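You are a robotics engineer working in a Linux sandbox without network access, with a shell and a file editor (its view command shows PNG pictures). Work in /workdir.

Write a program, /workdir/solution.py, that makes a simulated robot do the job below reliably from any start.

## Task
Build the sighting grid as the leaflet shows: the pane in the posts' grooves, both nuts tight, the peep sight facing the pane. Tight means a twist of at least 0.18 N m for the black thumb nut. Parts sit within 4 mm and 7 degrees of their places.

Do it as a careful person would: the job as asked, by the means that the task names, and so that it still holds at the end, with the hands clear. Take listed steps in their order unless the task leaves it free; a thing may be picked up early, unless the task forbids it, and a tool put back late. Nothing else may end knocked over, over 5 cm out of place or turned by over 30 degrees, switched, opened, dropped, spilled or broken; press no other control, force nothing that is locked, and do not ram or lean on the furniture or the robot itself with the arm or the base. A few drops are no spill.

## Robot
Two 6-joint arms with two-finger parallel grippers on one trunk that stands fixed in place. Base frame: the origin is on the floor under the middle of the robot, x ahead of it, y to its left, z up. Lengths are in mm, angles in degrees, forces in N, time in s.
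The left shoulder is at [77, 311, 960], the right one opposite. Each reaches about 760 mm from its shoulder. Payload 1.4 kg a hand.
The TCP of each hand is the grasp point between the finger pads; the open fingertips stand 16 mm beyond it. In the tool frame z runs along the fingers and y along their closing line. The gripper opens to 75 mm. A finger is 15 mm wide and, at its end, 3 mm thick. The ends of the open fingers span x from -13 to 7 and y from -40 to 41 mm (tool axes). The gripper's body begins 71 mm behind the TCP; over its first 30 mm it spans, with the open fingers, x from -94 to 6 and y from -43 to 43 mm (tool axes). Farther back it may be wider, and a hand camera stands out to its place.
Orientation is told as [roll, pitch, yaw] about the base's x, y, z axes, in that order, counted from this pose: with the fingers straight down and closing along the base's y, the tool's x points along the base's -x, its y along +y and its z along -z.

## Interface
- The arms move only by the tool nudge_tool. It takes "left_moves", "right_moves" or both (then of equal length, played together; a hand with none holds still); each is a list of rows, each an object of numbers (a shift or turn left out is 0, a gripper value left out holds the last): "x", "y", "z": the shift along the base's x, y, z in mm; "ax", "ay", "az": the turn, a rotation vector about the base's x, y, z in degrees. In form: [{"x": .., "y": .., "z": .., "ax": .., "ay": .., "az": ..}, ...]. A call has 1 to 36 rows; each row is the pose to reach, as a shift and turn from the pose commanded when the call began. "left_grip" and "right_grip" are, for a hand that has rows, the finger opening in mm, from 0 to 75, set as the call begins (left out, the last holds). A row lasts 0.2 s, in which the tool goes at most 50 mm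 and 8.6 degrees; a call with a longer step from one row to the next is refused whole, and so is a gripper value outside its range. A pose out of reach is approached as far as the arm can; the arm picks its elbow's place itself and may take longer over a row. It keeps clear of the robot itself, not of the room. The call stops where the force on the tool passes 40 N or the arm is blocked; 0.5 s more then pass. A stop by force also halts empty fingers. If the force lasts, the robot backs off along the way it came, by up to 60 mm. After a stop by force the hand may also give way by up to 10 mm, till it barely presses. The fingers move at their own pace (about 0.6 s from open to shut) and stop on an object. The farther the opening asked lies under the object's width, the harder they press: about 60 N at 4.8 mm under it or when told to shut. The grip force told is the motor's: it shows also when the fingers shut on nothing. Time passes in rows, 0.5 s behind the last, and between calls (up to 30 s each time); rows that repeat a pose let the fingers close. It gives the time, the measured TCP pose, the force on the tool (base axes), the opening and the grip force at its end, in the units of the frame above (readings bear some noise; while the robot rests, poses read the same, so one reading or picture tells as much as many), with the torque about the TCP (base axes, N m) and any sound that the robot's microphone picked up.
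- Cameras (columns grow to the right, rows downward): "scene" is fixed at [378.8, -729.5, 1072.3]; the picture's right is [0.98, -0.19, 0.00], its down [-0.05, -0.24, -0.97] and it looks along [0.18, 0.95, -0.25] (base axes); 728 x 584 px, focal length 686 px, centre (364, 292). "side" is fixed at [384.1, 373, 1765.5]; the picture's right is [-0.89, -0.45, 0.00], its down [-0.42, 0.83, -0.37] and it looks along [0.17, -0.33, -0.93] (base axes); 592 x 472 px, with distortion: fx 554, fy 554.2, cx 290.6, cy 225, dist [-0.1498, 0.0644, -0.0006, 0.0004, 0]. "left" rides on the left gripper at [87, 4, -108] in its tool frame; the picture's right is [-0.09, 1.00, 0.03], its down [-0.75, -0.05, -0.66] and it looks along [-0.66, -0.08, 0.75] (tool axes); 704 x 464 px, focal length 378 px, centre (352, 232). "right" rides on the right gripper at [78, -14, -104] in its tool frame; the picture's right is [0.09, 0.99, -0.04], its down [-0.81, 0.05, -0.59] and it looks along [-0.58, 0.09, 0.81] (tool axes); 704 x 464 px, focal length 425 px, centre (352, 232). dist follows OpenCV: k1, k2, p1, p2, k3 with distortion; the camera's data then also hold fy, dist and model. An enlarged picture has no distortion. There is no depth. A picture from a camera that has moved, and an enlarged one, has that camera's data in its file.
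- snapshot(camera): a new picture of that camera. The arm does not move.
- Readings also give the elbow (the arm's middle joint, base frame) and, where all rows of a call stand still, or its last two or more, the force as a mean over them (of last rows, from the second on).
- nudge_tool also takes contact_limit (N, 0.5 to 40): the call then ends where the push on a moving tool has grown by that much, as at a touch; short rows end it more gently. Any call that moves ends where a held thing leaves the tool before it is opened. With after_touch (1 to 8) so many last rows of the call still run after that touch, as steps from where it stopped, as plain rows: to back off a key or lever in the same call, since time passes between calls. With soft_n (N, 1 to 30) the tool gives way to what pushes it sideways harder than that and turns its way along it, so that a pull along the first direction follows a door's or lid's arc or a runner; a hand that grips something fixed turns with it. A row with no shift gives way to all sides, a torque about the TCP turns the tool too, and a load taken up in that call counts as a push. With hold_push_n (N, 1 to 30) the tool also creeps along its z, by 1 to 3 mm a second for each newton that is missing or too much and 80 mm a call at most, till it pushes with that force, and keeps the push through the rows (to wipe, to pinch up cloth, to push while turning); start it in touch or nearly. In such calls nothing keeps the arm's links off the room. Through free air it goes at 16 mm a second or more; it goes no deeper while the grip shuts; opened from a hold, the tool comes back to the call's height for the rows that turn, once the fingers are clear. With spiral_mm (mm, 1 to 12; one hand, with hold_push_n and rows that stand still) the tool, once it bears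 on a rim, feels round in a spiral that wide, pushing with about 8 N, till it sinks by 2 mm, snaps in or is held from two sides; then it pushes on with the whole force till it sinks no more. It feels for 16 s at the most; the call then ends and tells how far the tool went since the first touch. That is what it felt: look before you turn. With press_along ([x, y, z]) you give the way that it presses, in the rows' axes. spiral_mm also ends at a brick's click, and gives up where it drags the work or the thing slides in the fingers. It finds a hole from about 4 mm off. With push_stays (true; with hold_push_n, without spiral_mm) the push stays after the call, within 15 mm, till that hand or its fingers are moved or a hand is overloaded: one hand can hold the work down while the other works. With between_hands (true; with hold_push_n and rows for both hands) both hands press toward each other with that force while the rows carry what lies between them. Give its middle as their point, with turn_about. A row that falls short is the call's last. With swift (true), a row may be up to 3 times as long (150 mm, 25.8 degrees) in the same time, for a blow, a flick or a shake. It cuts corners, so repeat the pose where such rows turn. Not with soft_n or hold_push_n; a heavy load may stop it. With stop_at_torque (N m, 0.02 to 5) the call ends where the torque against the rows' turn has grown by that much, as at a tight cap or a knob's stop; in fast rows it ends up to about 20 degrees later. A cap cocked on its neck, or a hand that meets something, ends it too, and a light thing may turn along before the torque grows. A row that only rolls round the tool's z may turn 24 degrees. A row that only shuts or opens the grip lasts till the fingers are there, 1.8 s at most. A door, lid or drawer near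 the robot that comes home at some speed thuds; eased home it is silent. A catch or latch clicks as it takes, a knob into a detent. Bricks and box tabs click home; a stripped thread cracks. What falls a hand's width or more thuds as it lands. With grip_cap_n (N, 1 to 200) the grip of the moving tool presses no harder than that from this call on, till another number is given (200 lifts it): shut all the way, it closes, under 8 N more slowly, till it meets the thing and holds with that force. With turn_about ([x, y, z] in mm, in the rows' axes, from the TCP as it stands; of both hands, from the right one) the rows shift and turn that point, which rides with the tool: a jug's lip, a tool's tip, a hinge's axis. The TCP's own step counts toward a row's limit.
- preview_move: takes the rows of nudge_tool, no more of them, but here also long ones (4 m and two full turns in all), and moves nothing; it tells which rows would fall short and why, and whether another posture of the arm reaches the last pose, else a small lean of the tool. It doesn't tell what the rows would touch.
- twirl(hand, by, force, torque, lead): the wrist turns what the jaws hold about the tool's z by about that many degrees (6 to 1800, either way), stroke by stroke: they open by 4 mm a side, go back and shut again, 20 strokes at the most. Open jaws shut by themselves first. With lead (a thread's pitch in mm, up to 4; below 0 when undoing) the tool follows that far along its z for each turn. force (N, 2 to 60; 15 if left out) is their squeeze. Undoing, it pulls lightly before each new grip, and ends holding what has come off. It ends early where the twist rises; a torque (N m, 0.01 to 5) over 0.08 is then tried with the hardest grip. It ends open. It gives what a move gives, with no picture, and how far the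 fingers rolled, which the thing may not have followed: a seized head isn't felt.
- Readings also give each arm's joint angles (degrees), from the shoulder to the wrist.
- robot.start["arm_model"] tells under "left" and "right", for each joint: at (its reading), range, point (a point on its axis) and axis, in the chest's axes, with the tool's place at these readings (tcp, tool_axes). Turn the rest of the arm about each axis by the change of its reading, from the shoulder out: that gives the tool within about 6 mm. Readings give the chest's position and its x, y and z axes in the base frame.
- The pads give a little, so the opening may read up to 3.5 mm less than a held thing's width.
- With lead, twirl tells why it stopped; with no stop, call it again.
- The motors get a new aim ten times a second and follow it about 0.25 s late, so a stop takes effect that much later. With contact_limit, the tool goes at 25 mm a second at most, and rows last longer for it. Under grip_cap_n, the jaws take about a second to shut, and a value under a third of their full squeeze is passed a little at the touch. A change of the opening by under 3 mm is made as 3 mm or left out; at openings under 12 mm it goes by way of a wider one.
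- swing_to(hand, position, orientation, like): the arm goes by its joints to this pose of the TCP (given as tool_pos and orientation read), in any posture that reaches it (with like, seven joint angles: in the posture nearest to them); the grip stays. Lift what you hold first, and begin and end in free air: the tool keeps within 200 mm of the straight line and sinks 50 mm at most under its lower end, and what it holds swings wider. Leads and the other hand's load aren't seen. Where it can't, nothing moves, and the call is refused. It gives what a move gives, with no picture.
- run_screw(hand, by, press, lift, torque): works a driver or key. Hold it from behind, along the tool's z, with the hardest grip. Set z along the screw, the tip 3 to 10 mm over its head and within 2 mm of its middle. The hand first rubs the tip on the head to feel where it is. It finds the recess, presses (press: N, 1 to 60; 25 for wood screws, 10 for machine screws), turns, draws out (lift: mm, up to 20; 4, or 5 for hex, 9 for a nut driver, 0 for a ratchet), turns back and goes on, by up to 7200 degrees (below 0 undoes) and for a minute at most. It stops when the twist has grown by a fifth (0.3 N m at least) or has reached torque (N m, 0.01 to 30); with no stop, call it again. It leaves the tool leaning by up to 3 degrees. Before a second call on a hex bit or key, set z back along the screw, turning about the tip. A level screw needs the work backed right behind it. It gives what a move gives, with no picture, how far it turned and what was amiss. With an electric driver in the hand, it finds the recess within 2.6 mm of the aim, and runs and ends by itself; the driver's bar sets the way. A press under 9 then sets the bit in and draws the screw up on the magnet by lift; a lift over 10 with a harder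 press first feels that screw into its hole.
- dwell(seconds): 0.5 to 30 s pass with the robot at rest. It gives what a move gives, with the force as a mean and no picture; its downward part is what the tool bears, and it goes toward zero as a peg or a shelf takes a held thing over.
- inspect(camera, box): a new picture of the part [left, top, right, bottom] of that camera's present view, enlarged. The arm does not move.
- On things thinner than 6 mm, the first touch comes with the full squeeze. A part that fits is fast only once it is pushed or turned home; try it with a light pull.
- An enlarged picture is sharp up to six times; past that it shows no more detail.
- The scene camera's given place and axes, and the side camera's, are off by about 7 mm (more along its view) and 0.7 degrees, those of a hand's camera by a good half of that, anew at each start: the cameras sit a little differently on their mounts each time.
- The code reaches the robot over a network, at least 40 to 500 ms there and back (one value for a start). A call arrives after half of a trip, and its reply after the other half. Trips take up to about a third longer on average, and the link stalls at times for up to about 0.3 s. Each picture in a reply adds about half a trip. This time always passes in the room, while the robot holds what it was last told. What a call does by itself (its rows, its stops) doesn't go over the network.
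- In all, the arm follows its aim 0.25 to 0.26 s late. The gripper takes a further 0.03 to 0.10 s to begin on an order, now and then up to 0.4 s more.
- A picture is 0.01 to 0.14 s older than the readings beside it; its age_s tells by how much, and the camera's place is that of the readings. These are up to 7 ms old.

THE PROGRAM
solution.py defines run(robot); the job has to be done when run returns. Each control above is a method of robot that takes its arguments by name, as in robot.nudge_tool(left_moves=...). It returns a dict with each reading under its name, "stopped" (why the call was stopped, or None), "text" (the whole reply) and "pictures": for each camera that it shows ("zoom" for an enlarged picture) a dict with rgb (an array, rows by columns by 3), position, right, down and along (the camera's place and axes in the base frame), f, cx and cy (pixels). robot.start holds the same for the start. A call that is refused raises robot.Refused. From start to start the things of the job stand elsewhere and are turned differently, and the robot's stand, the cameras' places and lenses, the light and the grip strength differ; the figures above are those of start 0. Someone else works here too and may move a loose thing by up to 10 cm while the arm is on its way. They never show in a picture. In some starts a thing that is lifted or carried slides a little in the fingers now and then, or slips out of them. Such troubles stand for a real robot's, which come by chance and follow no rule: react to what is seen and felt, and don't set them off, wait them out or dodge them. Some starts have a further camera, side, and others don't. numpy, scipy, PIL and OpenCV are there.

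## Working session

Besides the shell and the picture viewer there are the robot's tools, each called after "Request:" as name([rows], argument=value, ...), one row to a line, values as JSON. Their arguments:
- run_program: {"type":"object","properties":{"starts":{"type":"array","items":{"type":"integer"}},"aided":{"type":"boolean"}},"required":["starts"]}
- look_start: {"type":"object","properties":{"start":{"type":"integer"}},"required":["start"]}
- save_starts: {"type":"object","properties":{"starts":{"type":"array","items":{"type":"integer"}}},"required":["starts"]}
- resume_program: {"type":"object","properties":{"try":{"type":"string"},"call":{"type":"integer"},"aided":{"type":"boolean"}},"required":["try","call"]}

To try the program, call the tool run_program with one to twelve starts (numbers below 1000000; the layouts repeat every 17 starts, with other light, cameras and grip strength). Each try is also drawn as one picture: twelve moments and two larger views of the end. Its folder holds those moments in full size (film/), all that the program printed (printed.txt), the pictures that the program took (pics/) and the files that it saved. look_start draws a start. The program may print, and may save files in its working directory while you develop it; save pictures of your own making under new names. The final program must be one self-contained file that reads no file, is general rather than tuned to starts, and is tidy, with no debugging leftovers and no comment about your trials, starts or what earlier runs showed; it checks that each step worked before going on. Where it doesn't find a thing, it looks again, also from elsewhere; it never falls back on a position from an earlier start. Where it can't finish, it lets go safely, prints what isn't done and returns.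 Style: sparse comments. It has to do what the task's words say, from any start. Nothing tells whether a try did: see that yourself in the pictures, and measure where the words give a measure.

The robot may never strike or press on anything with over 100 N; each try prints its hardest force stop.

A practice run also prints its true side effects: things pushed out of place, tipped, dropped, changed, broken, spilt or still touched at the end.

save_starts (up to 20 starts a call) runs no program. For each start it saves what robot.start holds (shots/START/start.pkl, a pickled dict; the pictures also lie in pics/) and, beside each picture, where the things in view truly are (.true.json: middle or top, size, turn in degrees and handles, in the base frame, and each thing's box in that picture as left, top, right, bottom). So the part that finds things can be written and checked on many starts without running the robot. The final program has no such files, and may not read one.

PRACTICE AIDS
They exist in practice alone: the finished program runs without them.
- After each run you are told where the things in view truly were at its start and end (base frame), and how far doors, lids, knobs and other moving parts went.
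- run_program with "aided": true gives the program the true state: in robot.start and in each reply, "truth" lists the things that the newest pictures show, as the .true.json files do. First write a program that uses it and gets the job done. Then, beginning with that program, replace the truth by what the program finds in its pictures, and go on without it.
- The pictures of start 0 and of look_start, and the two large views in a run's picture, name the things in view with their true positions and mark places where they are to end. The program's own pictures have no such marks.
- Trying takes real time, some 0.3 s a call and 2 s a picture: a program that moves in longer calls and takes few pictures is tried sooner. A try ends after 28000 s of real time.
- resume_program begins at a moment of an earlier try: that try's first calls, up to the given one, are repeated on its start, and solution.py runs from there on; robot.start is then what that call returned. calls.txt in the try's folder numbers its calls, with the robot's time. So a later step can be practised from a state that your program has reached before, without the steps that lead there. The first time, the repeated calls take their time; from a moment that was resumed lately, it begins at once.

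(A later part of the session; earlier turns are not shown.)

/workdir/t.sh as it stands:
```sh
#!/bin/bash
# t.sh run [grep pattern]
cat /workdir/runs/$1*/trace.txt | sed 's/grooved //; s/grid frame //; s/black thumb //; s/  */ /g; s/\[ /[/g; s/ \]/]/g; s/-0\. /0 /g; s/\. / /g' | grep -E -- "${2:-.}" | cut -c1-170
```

```bash
cd /workdir && ./t.sh 029 | grep -v " fit" | sed 's/\.0,/,/g; s/\.0\]/]/g' | tail -n +10
```

```text
 36 seen [-7.62 -7.62] [-0.27 0.27 -7.62 0.81 -1.43 91.79]
 39 arc 170
 55 turned 25.3 [2.49 -1.08 0.53 -0.68 -0.46 -0.23] [0.04, 0.04, 0]
 58 back [-0.22 0.58 0.54 0.35 0.07 -0.47] 396.4
 59 seen 0 -8.05 [('rail', [480, -5, 875], -98.0), (' nut', [470, -79, 896], 5.0)]
 75 turned 24.6 [1.8 -1.11 -1.63 -0.65 0.08 -0.33] [0.04, -0.01, 0.01]
 78 back [2.44 0.57 0.47 0.49 0.05 -0.48] 412.2
 78 seen 1 -8.45 [('rail', [480, -6, 875], -98.0), (' nut', [470, -79, 895], -162.0)]
 91 turned 25.1 [-0.5 0.5 -1.37 -0.37 0.4 -0.07] [0.05, -0.02, 0.03]
 93 back [1.69 1.88 -0.05 0.42 0.04 -0.34] 427.2
 94 seen 2 -8.66 [('rail', [480, -7, 875], -97.0), (' nut', [470, -79, 895], 34.0)]
 108 turned 24.6 [-0.94 -0.69 -1.56 -0.68 0.23 -0.04] [0.03, -0.01, 0.02]
 113 back [1.67 -0.1 0.18 0.43 0.02 -0.27] 442.2
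 113 seen 3 -8.97 [('rail', [479, -7, 875], -98.0), (' nut', [470, -79, 894], -131.0)]
 125 turned 25.1 [-0.28 0 -0.6 -0.42 0.16 0.02] [0.02, -0.04, -0.02]
 128 back [0.65 0.98 0 0.56 0.05 -0.29] 456.8
 128 seen 4 -9.17 [('rail', [479, -7, 875], -98.0), (' nut', [470, -79, 894], 66.0)]
 144 turned 24.6 [0.17 -1.14 -1.08 -0.71 0.08 -0.01] [0.06, -0.02, 0.03]
 147 back [0.12 0.23 -0.43 0.51 0.15 -0.36] 473.2
 147 seen 5 -9.87 [('rail', [480, -7, 875], -98.0), (' nut', [470, -79, 893], -99.0)]
 160 turned 25.1 [0.47 0.41 -1.98 -0.19 0.11 -0.26] [-0.02, -0.07, 0.02]
 163 back [0.87 0.38 -0.11 0.45 0 -0.32] 488.6
 163 seen 6 -10.02 [('rail', [479, -6, 875], -98.0), (' nut', [470, -79, 893], 96.0)]
 176 turned 24.6 [0.26 -1.06 -1.31 -0.39 -0.01 -0.13] [0.04, -0.02, 0.03]
 180 back [1.11 0.45 -0.01 0.43 0.07 -0.29] 503.4
 181 seen 7 -10.4 [('rail', [479, -7, 875], -98.0), (' nut', [470, -79, 892], -67.0)]
 193 turned 25.1 [-0.81 -0.79 -1.07 -0.43 0.04 -0.03] [0.01, 0.02, 0.01]
 196 back [1.55 0.23 0.39 0.38 -0.15 -0.22] 517.6
 197 seen 8 -10.75 [('rail', [478, -7, 875], -98.0), (' nut', [470, -79, 892], 128.0)]
 210 turned 24.6 [-0.25 -0.38 -0.54 -0.56 0.23 0.12] [0.03, -0.02, 0.02]
 214 back [1.6 1.04 -0.33 0.44 0 -0.28] 533.0
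 215 seen 9 -11.16 [('rail', [478, -7, 875], -98.0), (' nut', [470, -79, 892], -36.0)]
 229 turned 25.1 [-0.16 -0.09 -2.1 -0.36 0.35 0.03] [0.01, -0.03, 0.02]
 233 back [1.22 1.78 -0.01 0.44 -0.03 -0.1] 547.9
 234 seen 10 -11.56 [('rail', [478, -7, 875], -98.0), (' nut', [470, -79, 891], 160.0)]
 247 turned 24.6 [0.72 -0.66 -1.27 -0.52 0.13 -0.14] [0.07, -0.02, 0.05]
 251 back [0.32 1 1.08 0.43 0.02 -0.21] 562.9
 252 seen 11 -12.08 [('rail', [479, -7, 875], -98.0), (' nut', [470, -79, 891], -5.0)]
 268 turned 25.1 [0.76 -1.13 -0.27 -0.68 0.22 -0.05] [0.07, -0.04, 0.02]
 272 back [0.68 0.18 0.26 0.41 0.01 -0.46] 577.9
 272 seen 12 -12.48 [('rail', [478, -7, 875], -97.0), (' nut', [470, -79, 890], -168.0)]
 281 TEXT ['stopped in row 17 (right hand): the torque grew by the amount asked; the commanded pose is now the measured one']
 281 ANCHOR stopped in row 17 (right hand): the torque grew by the amount asked; the commanded pose is now the measured one []
 283 turned 24.6 [2.83 1.33 -1.74 0.85 -0.14 -105.74] [-0.01, 0.04, 0.03]
 285 back [-0.81 0.03 -0.31 0.1 0.21 0.09] 586.9
 285 seen 13 -12.7 [('rail', [478, -6, 875], -97.0), (' nut', [470, -79, 890], 157.0)]
 287 CLOCK 588.2
 289 8 0.1 [0.01, 0.01, 0.01] [-1.7, -1, 9.6] [-1.2 1.5 -1.5 -0.2 0.1 0.2] [('rail', [478, -7, 875], -97.0), (' nut', [471, -79, 890], 157.0)]
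 291 8 0.2 [-0.07, 0.03, 0.14] [-1.9, -1.4, 10.1] [0.1 0 0 0 0 -0.1] [('rail', [479, -7, 875], -97.0), (' nut', [471, -79, 890], 157.0)]
 293 8 0.3 [-0.09, 0.03, 0.11] [0.1, -0.1, 11] [0.2 -0.3 0 0 0.1 -0.4] [('rail', [479, -7, 875], -97.0), (' nut', [471, -79, 890], 157.0)]
 295 8 0.3 [-0.06, 0.01, 0.13] [1.1, -0.6, 11.7] [0.2 -0.2 0 0 0.1 -0.3] [('rail', [479, -7, 875], -97.0), (' nut', [471, -79, 890], 157.0)]
 297 8 0.4 [-0.08, 0.04, 0.21] [1.4, 0.2, 12.5] [0.2 -0.4 0 0.1 0.1 -0.5] [('rail', [480, -7, 875], -98.0), (' nut', [471, -79, 890], 156.0)]
 299 8 0.4 [0.04, 0.05, 0.26] [2.6, -0.1, 12.6] [0 0 0.1 0 0.1 -0.4] [('rail', [480, -7, 875], -98.0), (' nut', [471, -79, 890], 156.0)]
 301 8 0.5 [0.06, 0.03, 0.26] [0.4, 0.1, 12] [0.9 -1.8 -0.1 0 0.1 -0.6] [('rail', [481, -7, 875], -98.0), (' nut', [471, -79, 890], 156.0)]
 303 8 0.5 [-0.01, 0.06, 0.34] [2.7, 0.6, 13.8] [-0.3 0.6 0.1 0 0.1 -0.4] [('rail', [481, -7, 875], -98.0), (' nut', [471, -80, 890], 155.0)]
 307 0 0.1 [-0.01, -0.02, 0.11] [4.1, 1.7, 0.8] [-0.2 -0.1 0.1 0 0 0.1] [('rail', [481, -7, 875], -98.0), (' nut', [471, -80, 890], 155.0)]
 309 0 0.2 [0.02, 0.03, 0.17] [6.5, 1.7, 0.2] [0.1 -0.1 0.1 0 0 -0.1] [('rail', [481, -7, 875], -98.0), (' nut', [471, -80, 890], 155.0)]
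 311 0 0.3 [0, -0.01, 0.18] [7.3, 3.7, 1.9] [0.3 -0.4 0.1 0 0 -0.3] [('rail', [481, -7, 875], -99.0), (' nut', [471, -80, 890], 155.0)]
 313 0 0.3 [0, -0.02, 0.28] [5, 2.2, -1.5] [-0.4 0.3 -0.1 0 0 -0.2] [('rail', [481, -7, 875], -99.0), (' nut', [471, -80, 890], 155.0)]
 315 0 0.4 [-0.06, 0.05, 0.28] [6.8, 2.3, 0.3] [0 0 0 0 0 -0.4] [('rail', [482, -7, 875], -99.0), (' nut', [471, -80, 890], 154.0)]
 318 0 0.4 [0, 0.02, 0.32] [5.9, 2.7, -0.2] [0.2 -0.1 0 0 0 -0.2] [('rail', [482, -8, 875], -99.0), (' nut', [472, -80, 890], 154.0)]
 320 0 0.5 [-0.06, 0.03, 0.39] [7.2, 2.1, 0.8] [-0.2 0.2 0 0 0.1 -0.8] [('rail', [482, -8, 875], -99.0), (' nut', [472, -80, 890], 154.0)]
 322 0 0.5 [-0.01, 0, 0.45] [6.5, 2.8, 0.4] [0.2 -0.4 0 0.1 0.1 -0.7] [('rail', [482, -8, 875], -99.0), (' nut', [472, -80, 890], 153.0)]
```

```bash
cd /workdir && ls && wc -l src/* exp/*.py && cat build.sh t.sh v.sh ed.py off.py tl.py
```

```text
__pycache__
build.sh
ed.py
exp
lib.py
off.py
pics
runs
shots
solution.py
src
start0
t.sh
tl.py
tmp
v.sh
  110 src/10_geom.py
   60 src/15_kin.py
   81 src/20_shapes.py
   47 src/25_parts.py
  159 src/30_vision.py
  180 src/40_belief.py
  216 src/50_arm.py
   98 src/60_world.py
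  139 src/70_plan.py
   43 src/75_seats.py
  176 src/80_work.py
  107 exp/dbg.py
   20 exp/dims.py
   46 exp/e10.py
   31 exp/e11.py
    5 exp/e12.py
   32 exp/e13.py
   17 exp/e14.py
   21 exp/e15.py
   32 exp/e2.py
   17 exp/e3.py
   13 exp/e4.py
   17 exp/e5.py
   20 exp/e6.py
   27 exp/e7.py
   19 exp/e8.py
   27 exp/e9.py
   34 exp/raw.py
 1794 total
#!/bin/bash
cd /workdir
python3 - "$@" <<'P'
import sys,glob
parts=[open(f).read().strip('\n') for f in sorted(glob.glob('src/*.py'))]
open('lib.py','w').write('\n\n\n'.join(parts)+'\n')
parts+=[open(f).read().strip('\n') for f in sys.argv[1:]]
open('solution.py','w').write('\n\n\n'.join(parts)+'\n')
P
python3 -m py_compile solution.py
#!/bin/bash
# t.sh run [grep pattern]
cat /workdir/runs/$1*/trace.txt | sed 's/grooved //; s/grid frame //; s/black thumb //; s/  */ /g; s/\[ /[/g; s/ \]/]/g; s/-0\. /0 /g; s/\. / /g' | grep -E -- "${2:-.}" | cut -c1-170
#!/bin/bash
# v.sh run cols width pattern...
cd /workdir; rm -f tmp/a.png
python3 - "$@" <<'P'
import sys
from tl import *
r,c,w,*ps=sys.argv[1:]
fs=[f for p in ps for f in sorted(glob.glob(f'runs/{r}/'+(('fit%03d_*'%int(p)) if p.isdigit() else p)))]
mont(fs,'tmp/a.png',int(c),int(w)); print(len(fs),'pictures')
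P
def sub(f,a,b):
    import glob
    f=glob.glob('/workdir/src/%s*'%f)[0] if f.isdigit() else f
    s=open(f).read(); assert s.count(a)==1,(f,s.count(a),a); open(f,'w').write(s.replace(a,b))
def put(f,name,new):
    """replace the def/class called name (at new's indentation) by new; new='' with name 'indent|name' deletes"""
    import glob,re
    f=glob.glob('/workdir/src/%s*'%f)[0] if f.isdigit() else f
    s=open(f).read(); m=list(re.finditer(r'^( *)(def|class) %s\b'%name,s,re.M)); assert len(m)==1,(f,name,len(m)); m=m[0]
    e=re.compile(r'\n+(?= {0,%d}\S)|\n*\Z'%len(m.group(1))).search(s,m.end())
    new=new.strip('\n')
    open(f,'w').write(s[:m.start()]+new+s[e.start():] if new else s[:m.start()].rstrip('\n')+s[e.start():])
exec(open('/workdir/lib.py').read()); exec(open('/workdir/exp/dbg.py').read())
from tl import *
import sys
DBG['log']=sys.stdout; DBG['dump']=False
def ld(run,n):
    return load_dump(glob.glob('/workdir/runs/%s*'%run)[0]+'/dump/','fit%03d'%n if isinstance(n,int) else n)
import json,glob,pickle,numpy as np
def truth(i):
    seen={}
    for f in glob.glob(f'/workdir/shots/{i}/pics/*.true.json'):
        for t in json.load(open(f))['things']:
            seen[(t['name'],tuple(t['centre']))]=t
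    return [seen[k] for k in sorted(seen)]
def start(i): return pickle.load(open(f'/workdir/shots/{i}/start.pkl','rb'))
import cv2
def mont(files,out,cols=3,w=600,label=True):
    ims=[]
    for f in files:
        im=cv2.imread(f) if isinstance(f,str) else f
        im=cv2.resize(im,(w,int(w*im.shape[0]/im.shape[1])),interpolation=cv2.INTER_AREA if w<im.shape[1] else cv2.INTER_CUBIC)
        if label and isinstance(f,str): cv2.putText(im,f.split('/')[-1][:-4],(4,16),0,0.5,(0,255,255),1)
        ims.append(im)
    h=max(i.shape[0] for i in ims)
    ims=[np.vstack([i,np.zeros((h-i.shape[0],w,3),np.uint8)]) for i in ims]
    while len(ims)%cols: ims.append(ims[0]*0)
    cv2.imwrite(out,np.vstack([np.hstack(ims[i:i+cols]) for i in range(0,len(ims),cols)]))
def scatter(x,y,c=None,title='',w=640,h=400):
    x,y=np.asarray(x,float),np.asarray(y,float); im=np.full((h,w,3),255,np.uint8)
    X=lambda v:int(45+(v-x.min())/(np.ptp(x)+1e-9)*(w-60)); Y=lambda v:int(h-25-(v-y.min())/(np.ptp(y)+1e-9)*(h-45))
    def ticks(v):
        s=10**np.floor(np.log10(np.ptp(v)/3+1e-9)); s*=1 if np.ptp(v)/s<10 else 2 if np.ptp(v)/s<18 else 5
        return np.arange(np.ceil(v.min()/s),v.max()/s)*s
    for t in ticks(x): cv2.line(im,(X(t),0),(X(t),h-20),(220,)*3); cv2.putText(im,'%g'%round(t,4),(X(t)-10,h-5),0,.4,(0,0,0))
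    for t in ticks(y): cv2.line(im,(40,Y(t)),(w,Y(t)),(220,)*3); cv2.putText(im,'%g'%round(t,4),(2,Y(t)+4),0,.4,(0,0,0))
    C=[(0,0,255),(0,150,0),(255,0,0),(0,0,0),(200,0,200),(0,160,255)]
    for i in range(len(x)): cv2.circle(im,(X(x[i]),Y(y[i])),3,C[0 if c is None else int(c[i])%6],-1,16)
    cv2.putText(im,title,(50,14),0,.5,(0,0,0)); return im
def stream(f):
    out=[]
    for g in sorted(glob.glob(f)):
        h=open(g,'rb')
        try:
            while True: out.append(pickle.load(h))
        except EOFError: pass
    return out
```

```bash
cd /workdir && cat src/00* src/10* src/15* src/20* src/25*
```

```text
"""Builds the sighting grid: posts, pane, top rail, thumb nuts, sight stem and peep sight.

Lengths are in mm and angles in radians. Poses are 4 x 4 matrices in the base frame.
"""
import functools
import itertools

import cv2
import numpy as np
from scipy import ndimage
from scipy.linalg import block_diag
from scipy.spatial import ConvexHull
from scipy.spatial.distance import cdist
from scipy.spatial.transform import Rotation

DEG = np.pi / 180
UP = np.array([0.0, 0.0, 1.0])
FINGERS_DOWN = np.diag([-1.0, 1.0, -1.0])


def rot(axis, angle):
    """Rotation matrices about a coordinate axis, for one angle or an array of them."""
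    angle = np.asarray(angle, float)
    i, j = (axis + 1) % 3, (axis + 2) % 3
    R = np.zeros(angle.shape + (3, 3))
    R[..., axis, axis] = 1
    R[..., i, i] = R[..., j, j] = np.cos(angle)
    R[..., j, i] = np.sin(angle)
    R[..., i, j] = -np.sin(angle)
    return R


def pose(p=(0, 0, 0), R=np.eye(3)):
    p, R = np.asarray(p, float), np.asarray(R, float)
    T = np.zeros(np.broadcast_shapes(p.shape[:-1], R.shape[:-2]) + (4, 4))
    T[..., :3, :3], T[..., :3, 3], T[..., 3, 3] = R, p, 1
    return T


def upright(x, y, z, yaw=0.0):
    return pose((x, y, z), rot(2, yaw))


def inv(T):
    Rt = np.swapaxes(T[..., :3, :3], -1, -2)
    return pose(-(Rt @ T[..., :3, 3:])[..., 0], Rt)


def apply(T, points):
    return points @ np.swapaxes(T[..., :3, :3], -1, -2) + T[..., None, :3, 3]


def at(T, point):
    return T[..., :3, :3] @ np.asarray(point, float) + T[..., :3, 3]


def exp_rot(v):
    return cv2.Rodrigues(np.asarray(v, float))[0]


def log_rot(R):
    return Rotation.from_matrix(R).as_rotvec()


def moved(T, step):
    """T shifted by step[:3] and turned about its own origin by step[3:], in the outer frame."""
    return pose(T[:3, 3] + step[:3], exp_rot(step[3:]) @ T[:3, :3])


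def step_between(A, B):
    return np.r_[B[:3, 3] - A[:3, 3], log_rot(B[:3, :3] @ A[:3, :3].T)]


def lever(d):
    """Turns a step about one point into the same step about a point that lies d farther."""
    A = np.eye(6)
    A[:3, 3:] = [[0, d[2], -d[1]], [-d[2], 0, d[0]], [d[1], -d[0], 0]]
    return A


def axes_of(T):
    return np.kron(np.eye(2), T[:3, :3])


def spread(mm, degrees):
    return np.r_[np.ones(3) * mm, np.ones(3) * degrees * DEG]


def shifted(T, shift):
    return pose(T[..., :3, 3] + shift, T[..., :3, :3])


def yaw_of(T):
    return np.arctan2(T[..., 1, 0], T[..., 0, 0])


def tilt_of(T):
    return np.arccos(np.clip(T[..., 2, 2], -1, 1))


def wrap(angle, period=2 * np.pi):
    return (angle + period / 2) % period - period / 2


def norm(v):
    return np.linalg.norm(v, axis=-1)


def unit(v):
    return v / np.maximum(norm(v), 1e-9)[..., None]
class Chain:
    """Kinematics of one arm, with both arms' joints counted in the right arm's sense."""

    def __init__(self, start, side):
        model = start["arm_model"][side]
        joints = [0, 1, 3, 4, 5, 6]
        mirror = 1 if side == "right" else -1
        self.sense = np.array([mirror, 1, 1, 1, mirror, mirror])
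        self.zero = np.array([0, 0, 0, 0, 90, 0])
        point, axis = np.array(model["point"])[joints], np.array(model["axis"])[joints]
        ends = self.from_readings(np.array(model["range"]).T)
        self.low, self.high = ends.min(0), ends.max(0)
        wrist = point[4] + axis[4] * ((point[5] - point[4]) @ axis[4])
        upper, fore = point[2] - point[1], point[3] - point[2]
        self.root = np.round(np.r_[point[0, :2], point[1, 2]] + start["chest position"])
        self.offset = norm(point[1, :2] - point[0, :2])
        self.upper, self.fore, self.link = norm(upper), norm(fore), norm(wrist - point[3])
        self.bend = self.from_readings(model["at"])[2] - np.arccos(unit(upper) @ unit(fore))
        self.tool = np.array(model["tool_axes"]) @ (model["tcp"] - wrist)

    def from_readings(self, angles):
        return (np.asarray(angles, float)[..., [0, 1, 3, 4, 5, 6]] - self.zero) * self.sense * DEG

    def frames(self, q):
        """The frames of the six links and of the tool, stacked along the third last axis."""
        q = np.asarray(q, float)
        steps = [pose(self.root, rot(2, q[..., 0])),
                 pose((self.offset, 0, 0), rot(1, q[..., 1])),
                 pose((0, 0, self.upper), rot(1, q[..., 2] - self.bend)),
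                 pose((0, 0, self.fore), rot(1, q[..., 3] + self.bend)),
                 pose((0, 0, self.link), rot(0, q[..., 4])),
                 pose((0, 0, 0), rot(2, q[..., 5])),
                 pose(self.tool)]
        return np.stack(list(itertools.accumulate(steps, np.matmul)), axis=-3)

    def forward(self, q):
        return self.frames(q)[..., 6, :, :]

    def jacobian(self, q):
        F = self.frames(q)
        axes = F[range(6), :3, [2, 1, 1, 1, 0, 2]]
        return np.c_[np.cross(axes, F[6, :3, 3] - F[:6, :3, 3]), axes].T

    def inverse(self, T):
        """Joint angles for tool poses, and the angle they leave to the nearest limit."""
        R = T[..., :3, :3]
        wrist = T[..., :3, 3] - R @ self.tool - self.root
        turn = np.arctan2(wrist[..., 1], wrist[..., 0])
        L = rot(2, -turn) @ R
        pitch = np.arctan2(L[..., 0, 2], L[..., 2, 2]) % (2 * np.pi)
        lean = -np.arcsin(np.clip(L[..., 1, 2], -1, 1))
        roll = np.arctan2(L[..., 1, 0], L[..., 1, 1])
        out = norm(wrist[..., :2]) - self.offset - self.link * np.sin(pitch)
        up = wrist[..., 2] - self.link * np.cos(pitch)
        cos = (out ** 2 + up ** 2 - self.upper ** 2 - self.fore ** 2) / (2 * self.upper * self.fore)
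        elbow = np.arccos(np.clip(cos, -1, 1))
        shoulder = np.arctan2(out, up) - np.arctan2(self.fore * np.sin(elbow), self.upper + self.fore * np.cos(elbow))
        q = np.stack([turn, shoulder, elbow + self.bend, pitch - shoulder - elbow - self.bend, lean, roll], -1)
        room = np.minimum(q - self.low, self.high - q).min(-1)
        return q, np.minimum(room, np.where(cos < 1, elbow, 1 - cos) - 12 * DEG)
def square(w, d=None, x=0.0, y=0.0):
    return np.array([[1, -1], [1, 1], [-1, 1], [-1, -1]]) * [w / 2, (d or w) / 2] + [x, y]


def circle(diameter, x=0.0, y=0.0, sides=24):
    a = np.arange(sides) * 2 * np.pi / sides
    return np.c_[np.cos(a), np.sin(a)] * diameter / 2 * (1 + (np.pi / sides) ** 2 / 3) + [x, y]


class Solid:
    """The convex hull of some corners."""

    def __init__(self, corners):
        self.corners = np.asarray(corners, float)
        self.planes = np.unique(ConvexHull(self.corners).equations.round(6), axis=0)

    def blocks(self, eye, points, margin):
        """Whether it lies between the eye and each point."""
        normal, offset = self.planes[:, :3], self.planes[:, 3] - margin
        a, b = normal @ eye + offset, points @ normal.T + offset
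        t = a / np.where(np.abs(a - b) < 1e-9, 1e-9, a - b)
        enter = np.where((a > 0) & (b <= 0), t, 0).max(1)
        leave = np.where((a <= 0) & (b > 0), t, 1).min(1)
        return (enter < leave) & ~((a > 0) & (b > 0)).any(1)


class Shape:
    """A part as solids, and as points along the edges that a camera can see."""

    SPACING = 0.8

    def __init__(self, colour, period=2 * np.pi):
        self.colour, self.period = colour, period
        self.solids, self.boxes = [], []
        self.edges = np.zeros((0, 17))

    def add(self, outline, low, high, T=np.eye(4), plain=False):
        """A prism. A plain one shows only its contour."""
        rings = [apply(T, np.c_[outline, np.full(len(outline), z)]) for z in (low, high)]
        corners = np.vstack(rings)
        self.boxes.append((corners.min(0), corners.max(0)))
        self.solids.append(Solid(corners))
        sides = unit(np.cross(np.roll(rings[0], -1, 0) - rings[0], rings[1] - rings[0]))
        for i in range(len(outline)):
            j = (i + 1) % len(outline)
            self.line(rings[0][i], rings[0][j], sides[i], -T[:3, 2], plain)
            self.line(rings[1][i], rings[1][j], sides[i], T[:3, 2], plain)
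            if np.cross(sides[i], sides[j]) @ T[:3, 2] > 0:
                self.line(rings[0][j], rings[1][j], sides[i], sides[j], plain or len(outline) > 12)
        return self

    def hole(self, outline, z):
        """The rim of a dark opening in a top face."""
        ring = np.c_[outline, np.full(len(outline), z)]
        for a, b in zip(ring, np.roll(ring, -1, 0)):
            self.line(a, b, UP, UP, False, unit(np.cross(UP, b - a)))
        return self

    def line(self, a, b, face1, face2, plain, dark=(0, 0, 0)):
        n = max(1, round(norm(b - a) / self.SPACING))
        points = a + (b - a) * ((np.arange(n) + 0.5) / n)[:, None]
        rest = np.r_[unit(b - a), face1, face2, dark, plain, norm(b - a) / n]
        self.edges = np.vstack([self.edges, np.c_[points, np.tile(rest, (n, 1))]])

    def corners(self):
        return np.vstack([s.corners for s in self.solids])

    def middle(self):
        return (self.corners.min(0) + self.corners.max(0)) / 2

    def radius(self):
        return norm(self.corners - self.middle).max()

    def sketch(self):
        """A few points that span the part."""
        points = self.edges[:, :3]
        return points[np.unique(np.round(points / 12), axis=0, return_index=True)[1]]
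BASE_TOP = 22.0
POST_X, POST_Y, STEM_Y = 74.0, 48.0, -52.0
TENON, POST_TOP, STUD_TOP = 16.0, 126.0, 155.0
PANE_HEIGHT, RAIL_HEIGHT, NUT_HEIGHT = 108.0, 15.0, 16.0
STEM_TOP, PIN_TOP = 42.0, 53.0
ON_EDGE = pose(R=rot(0, np.pi / 2))
GROOVED = np.array([[12, -12], [12, -2.2], [6.2, -2.2], [6.2, 2.2], [12, 2.2], [12, 12], [-12, 12], [-12, -12]])

BASE = (Shape("brown").add(square(200, 150), 0, BASE_TOP)
        .hole(square(17.2, x=POST_X, y=POST_Y), BASE_TOP)
        .hole(square(17.2, x=-POST_X, y=POST_Y), BASE_TOP)
        .hole(square(12.9, y=STEM_Y), BASE_TOP))
POST = (Shape("wood").add(GROOVED, TENON, POST_TOP)
        .add(square(16), 0.6, TENON, plain=True)
        .add(circle(5.8), POST_TOP, STUD_TOP - 0.5, plain=True))
PANE = (Shape("black", np.pi)
        .add(square(10, 3, x=62), 0, PANE_HEIGHT, plain=True).add(square(10, 3, x=-62), 0, PANE_HEIGHT, plain=True)
        .add(square(134, 3), 0, 7, plain=True).add(square(134, 3), PANE_HEIGHT - 7, PANE_HEIGHT, plain=True))
RAIL = (Shape("wood", np.pi).add(square(176, 24), 0, RAIL_HEIGHT)
        .hole(circle(7.6, POST_X), RAIL_HEIGHT).hole(circle(7.6, -POST_X), RAIL_HEIGHT))
NUT = (Shape("black", 0).add(circle(25.7), 5.8, NUT_HEIGHT - 0.8).add(circle(15.8), 0, 5.8, plain=True)
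       .hole(circle(6.8), NUT_HEIGHT))
STEM = (Shape("wood", np.pi / 2).add(square(18), TENON, STEM_TOP)
        .add(square(12), 0.6, TENON, plain=True)
        .add(square(8), STEM_TOP, PIN_TOP - 0.5, plain=True))
PEEP = Shape("brass", np.pi).add(square(18), 0, 16.8).add(circle(28.2, y=30), -2, 2, ON_EDGE)
HOLDER = Shape("white", np.pi).add(square(56, 176), 0, 21)
STAND = Shape("white", np.pi).add(square(60, 156), 0, 24)

FINGER_BACK = np.array([[7, 2.3, 15], [7, 4.5, 4], [7, 6.1, -8], [7, 12.7, -25], [7, 21.6, -46], [7, 24.7, -60]])
FINGER_SLOPE = np.array([[7, 0, 16], [-4.6, 0, 16], [-10.3, 0, 10], [-18.7, 0, 0], [-26.9, 0, -13], [-43.8, 0, -38]])


def finger_shape(side):
    """A finger, with its pad in the plane y = 0."""
    shape, mirror = Shape("black"), np.array([1.0, side, 1.0])
    x, y, _ = np.eye(3)
    for line, faces in ((FINGER_BACK * mirror, (x, x)), (FINGER_SLOPE * mirror, (y, -y))):
        for a, b in zip(line, line[1:]):
            shape.line(a, b, *faces, False)
    root = [[7, 0, -62], [-66, 0, -62], [-66, 12, -62]]
    shape.solids.append(Solid(np.vstack([FINGER_BACK, FINGER_SLOPE, root]) * mirror))
    return shape


FINGERS = {side: finger_shape(side) for side in (1, -1)}
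PALM = Shape("black").add(square(106, 90, x=-44), -90, -59)cat: 'src/00*': No such file or directory
```

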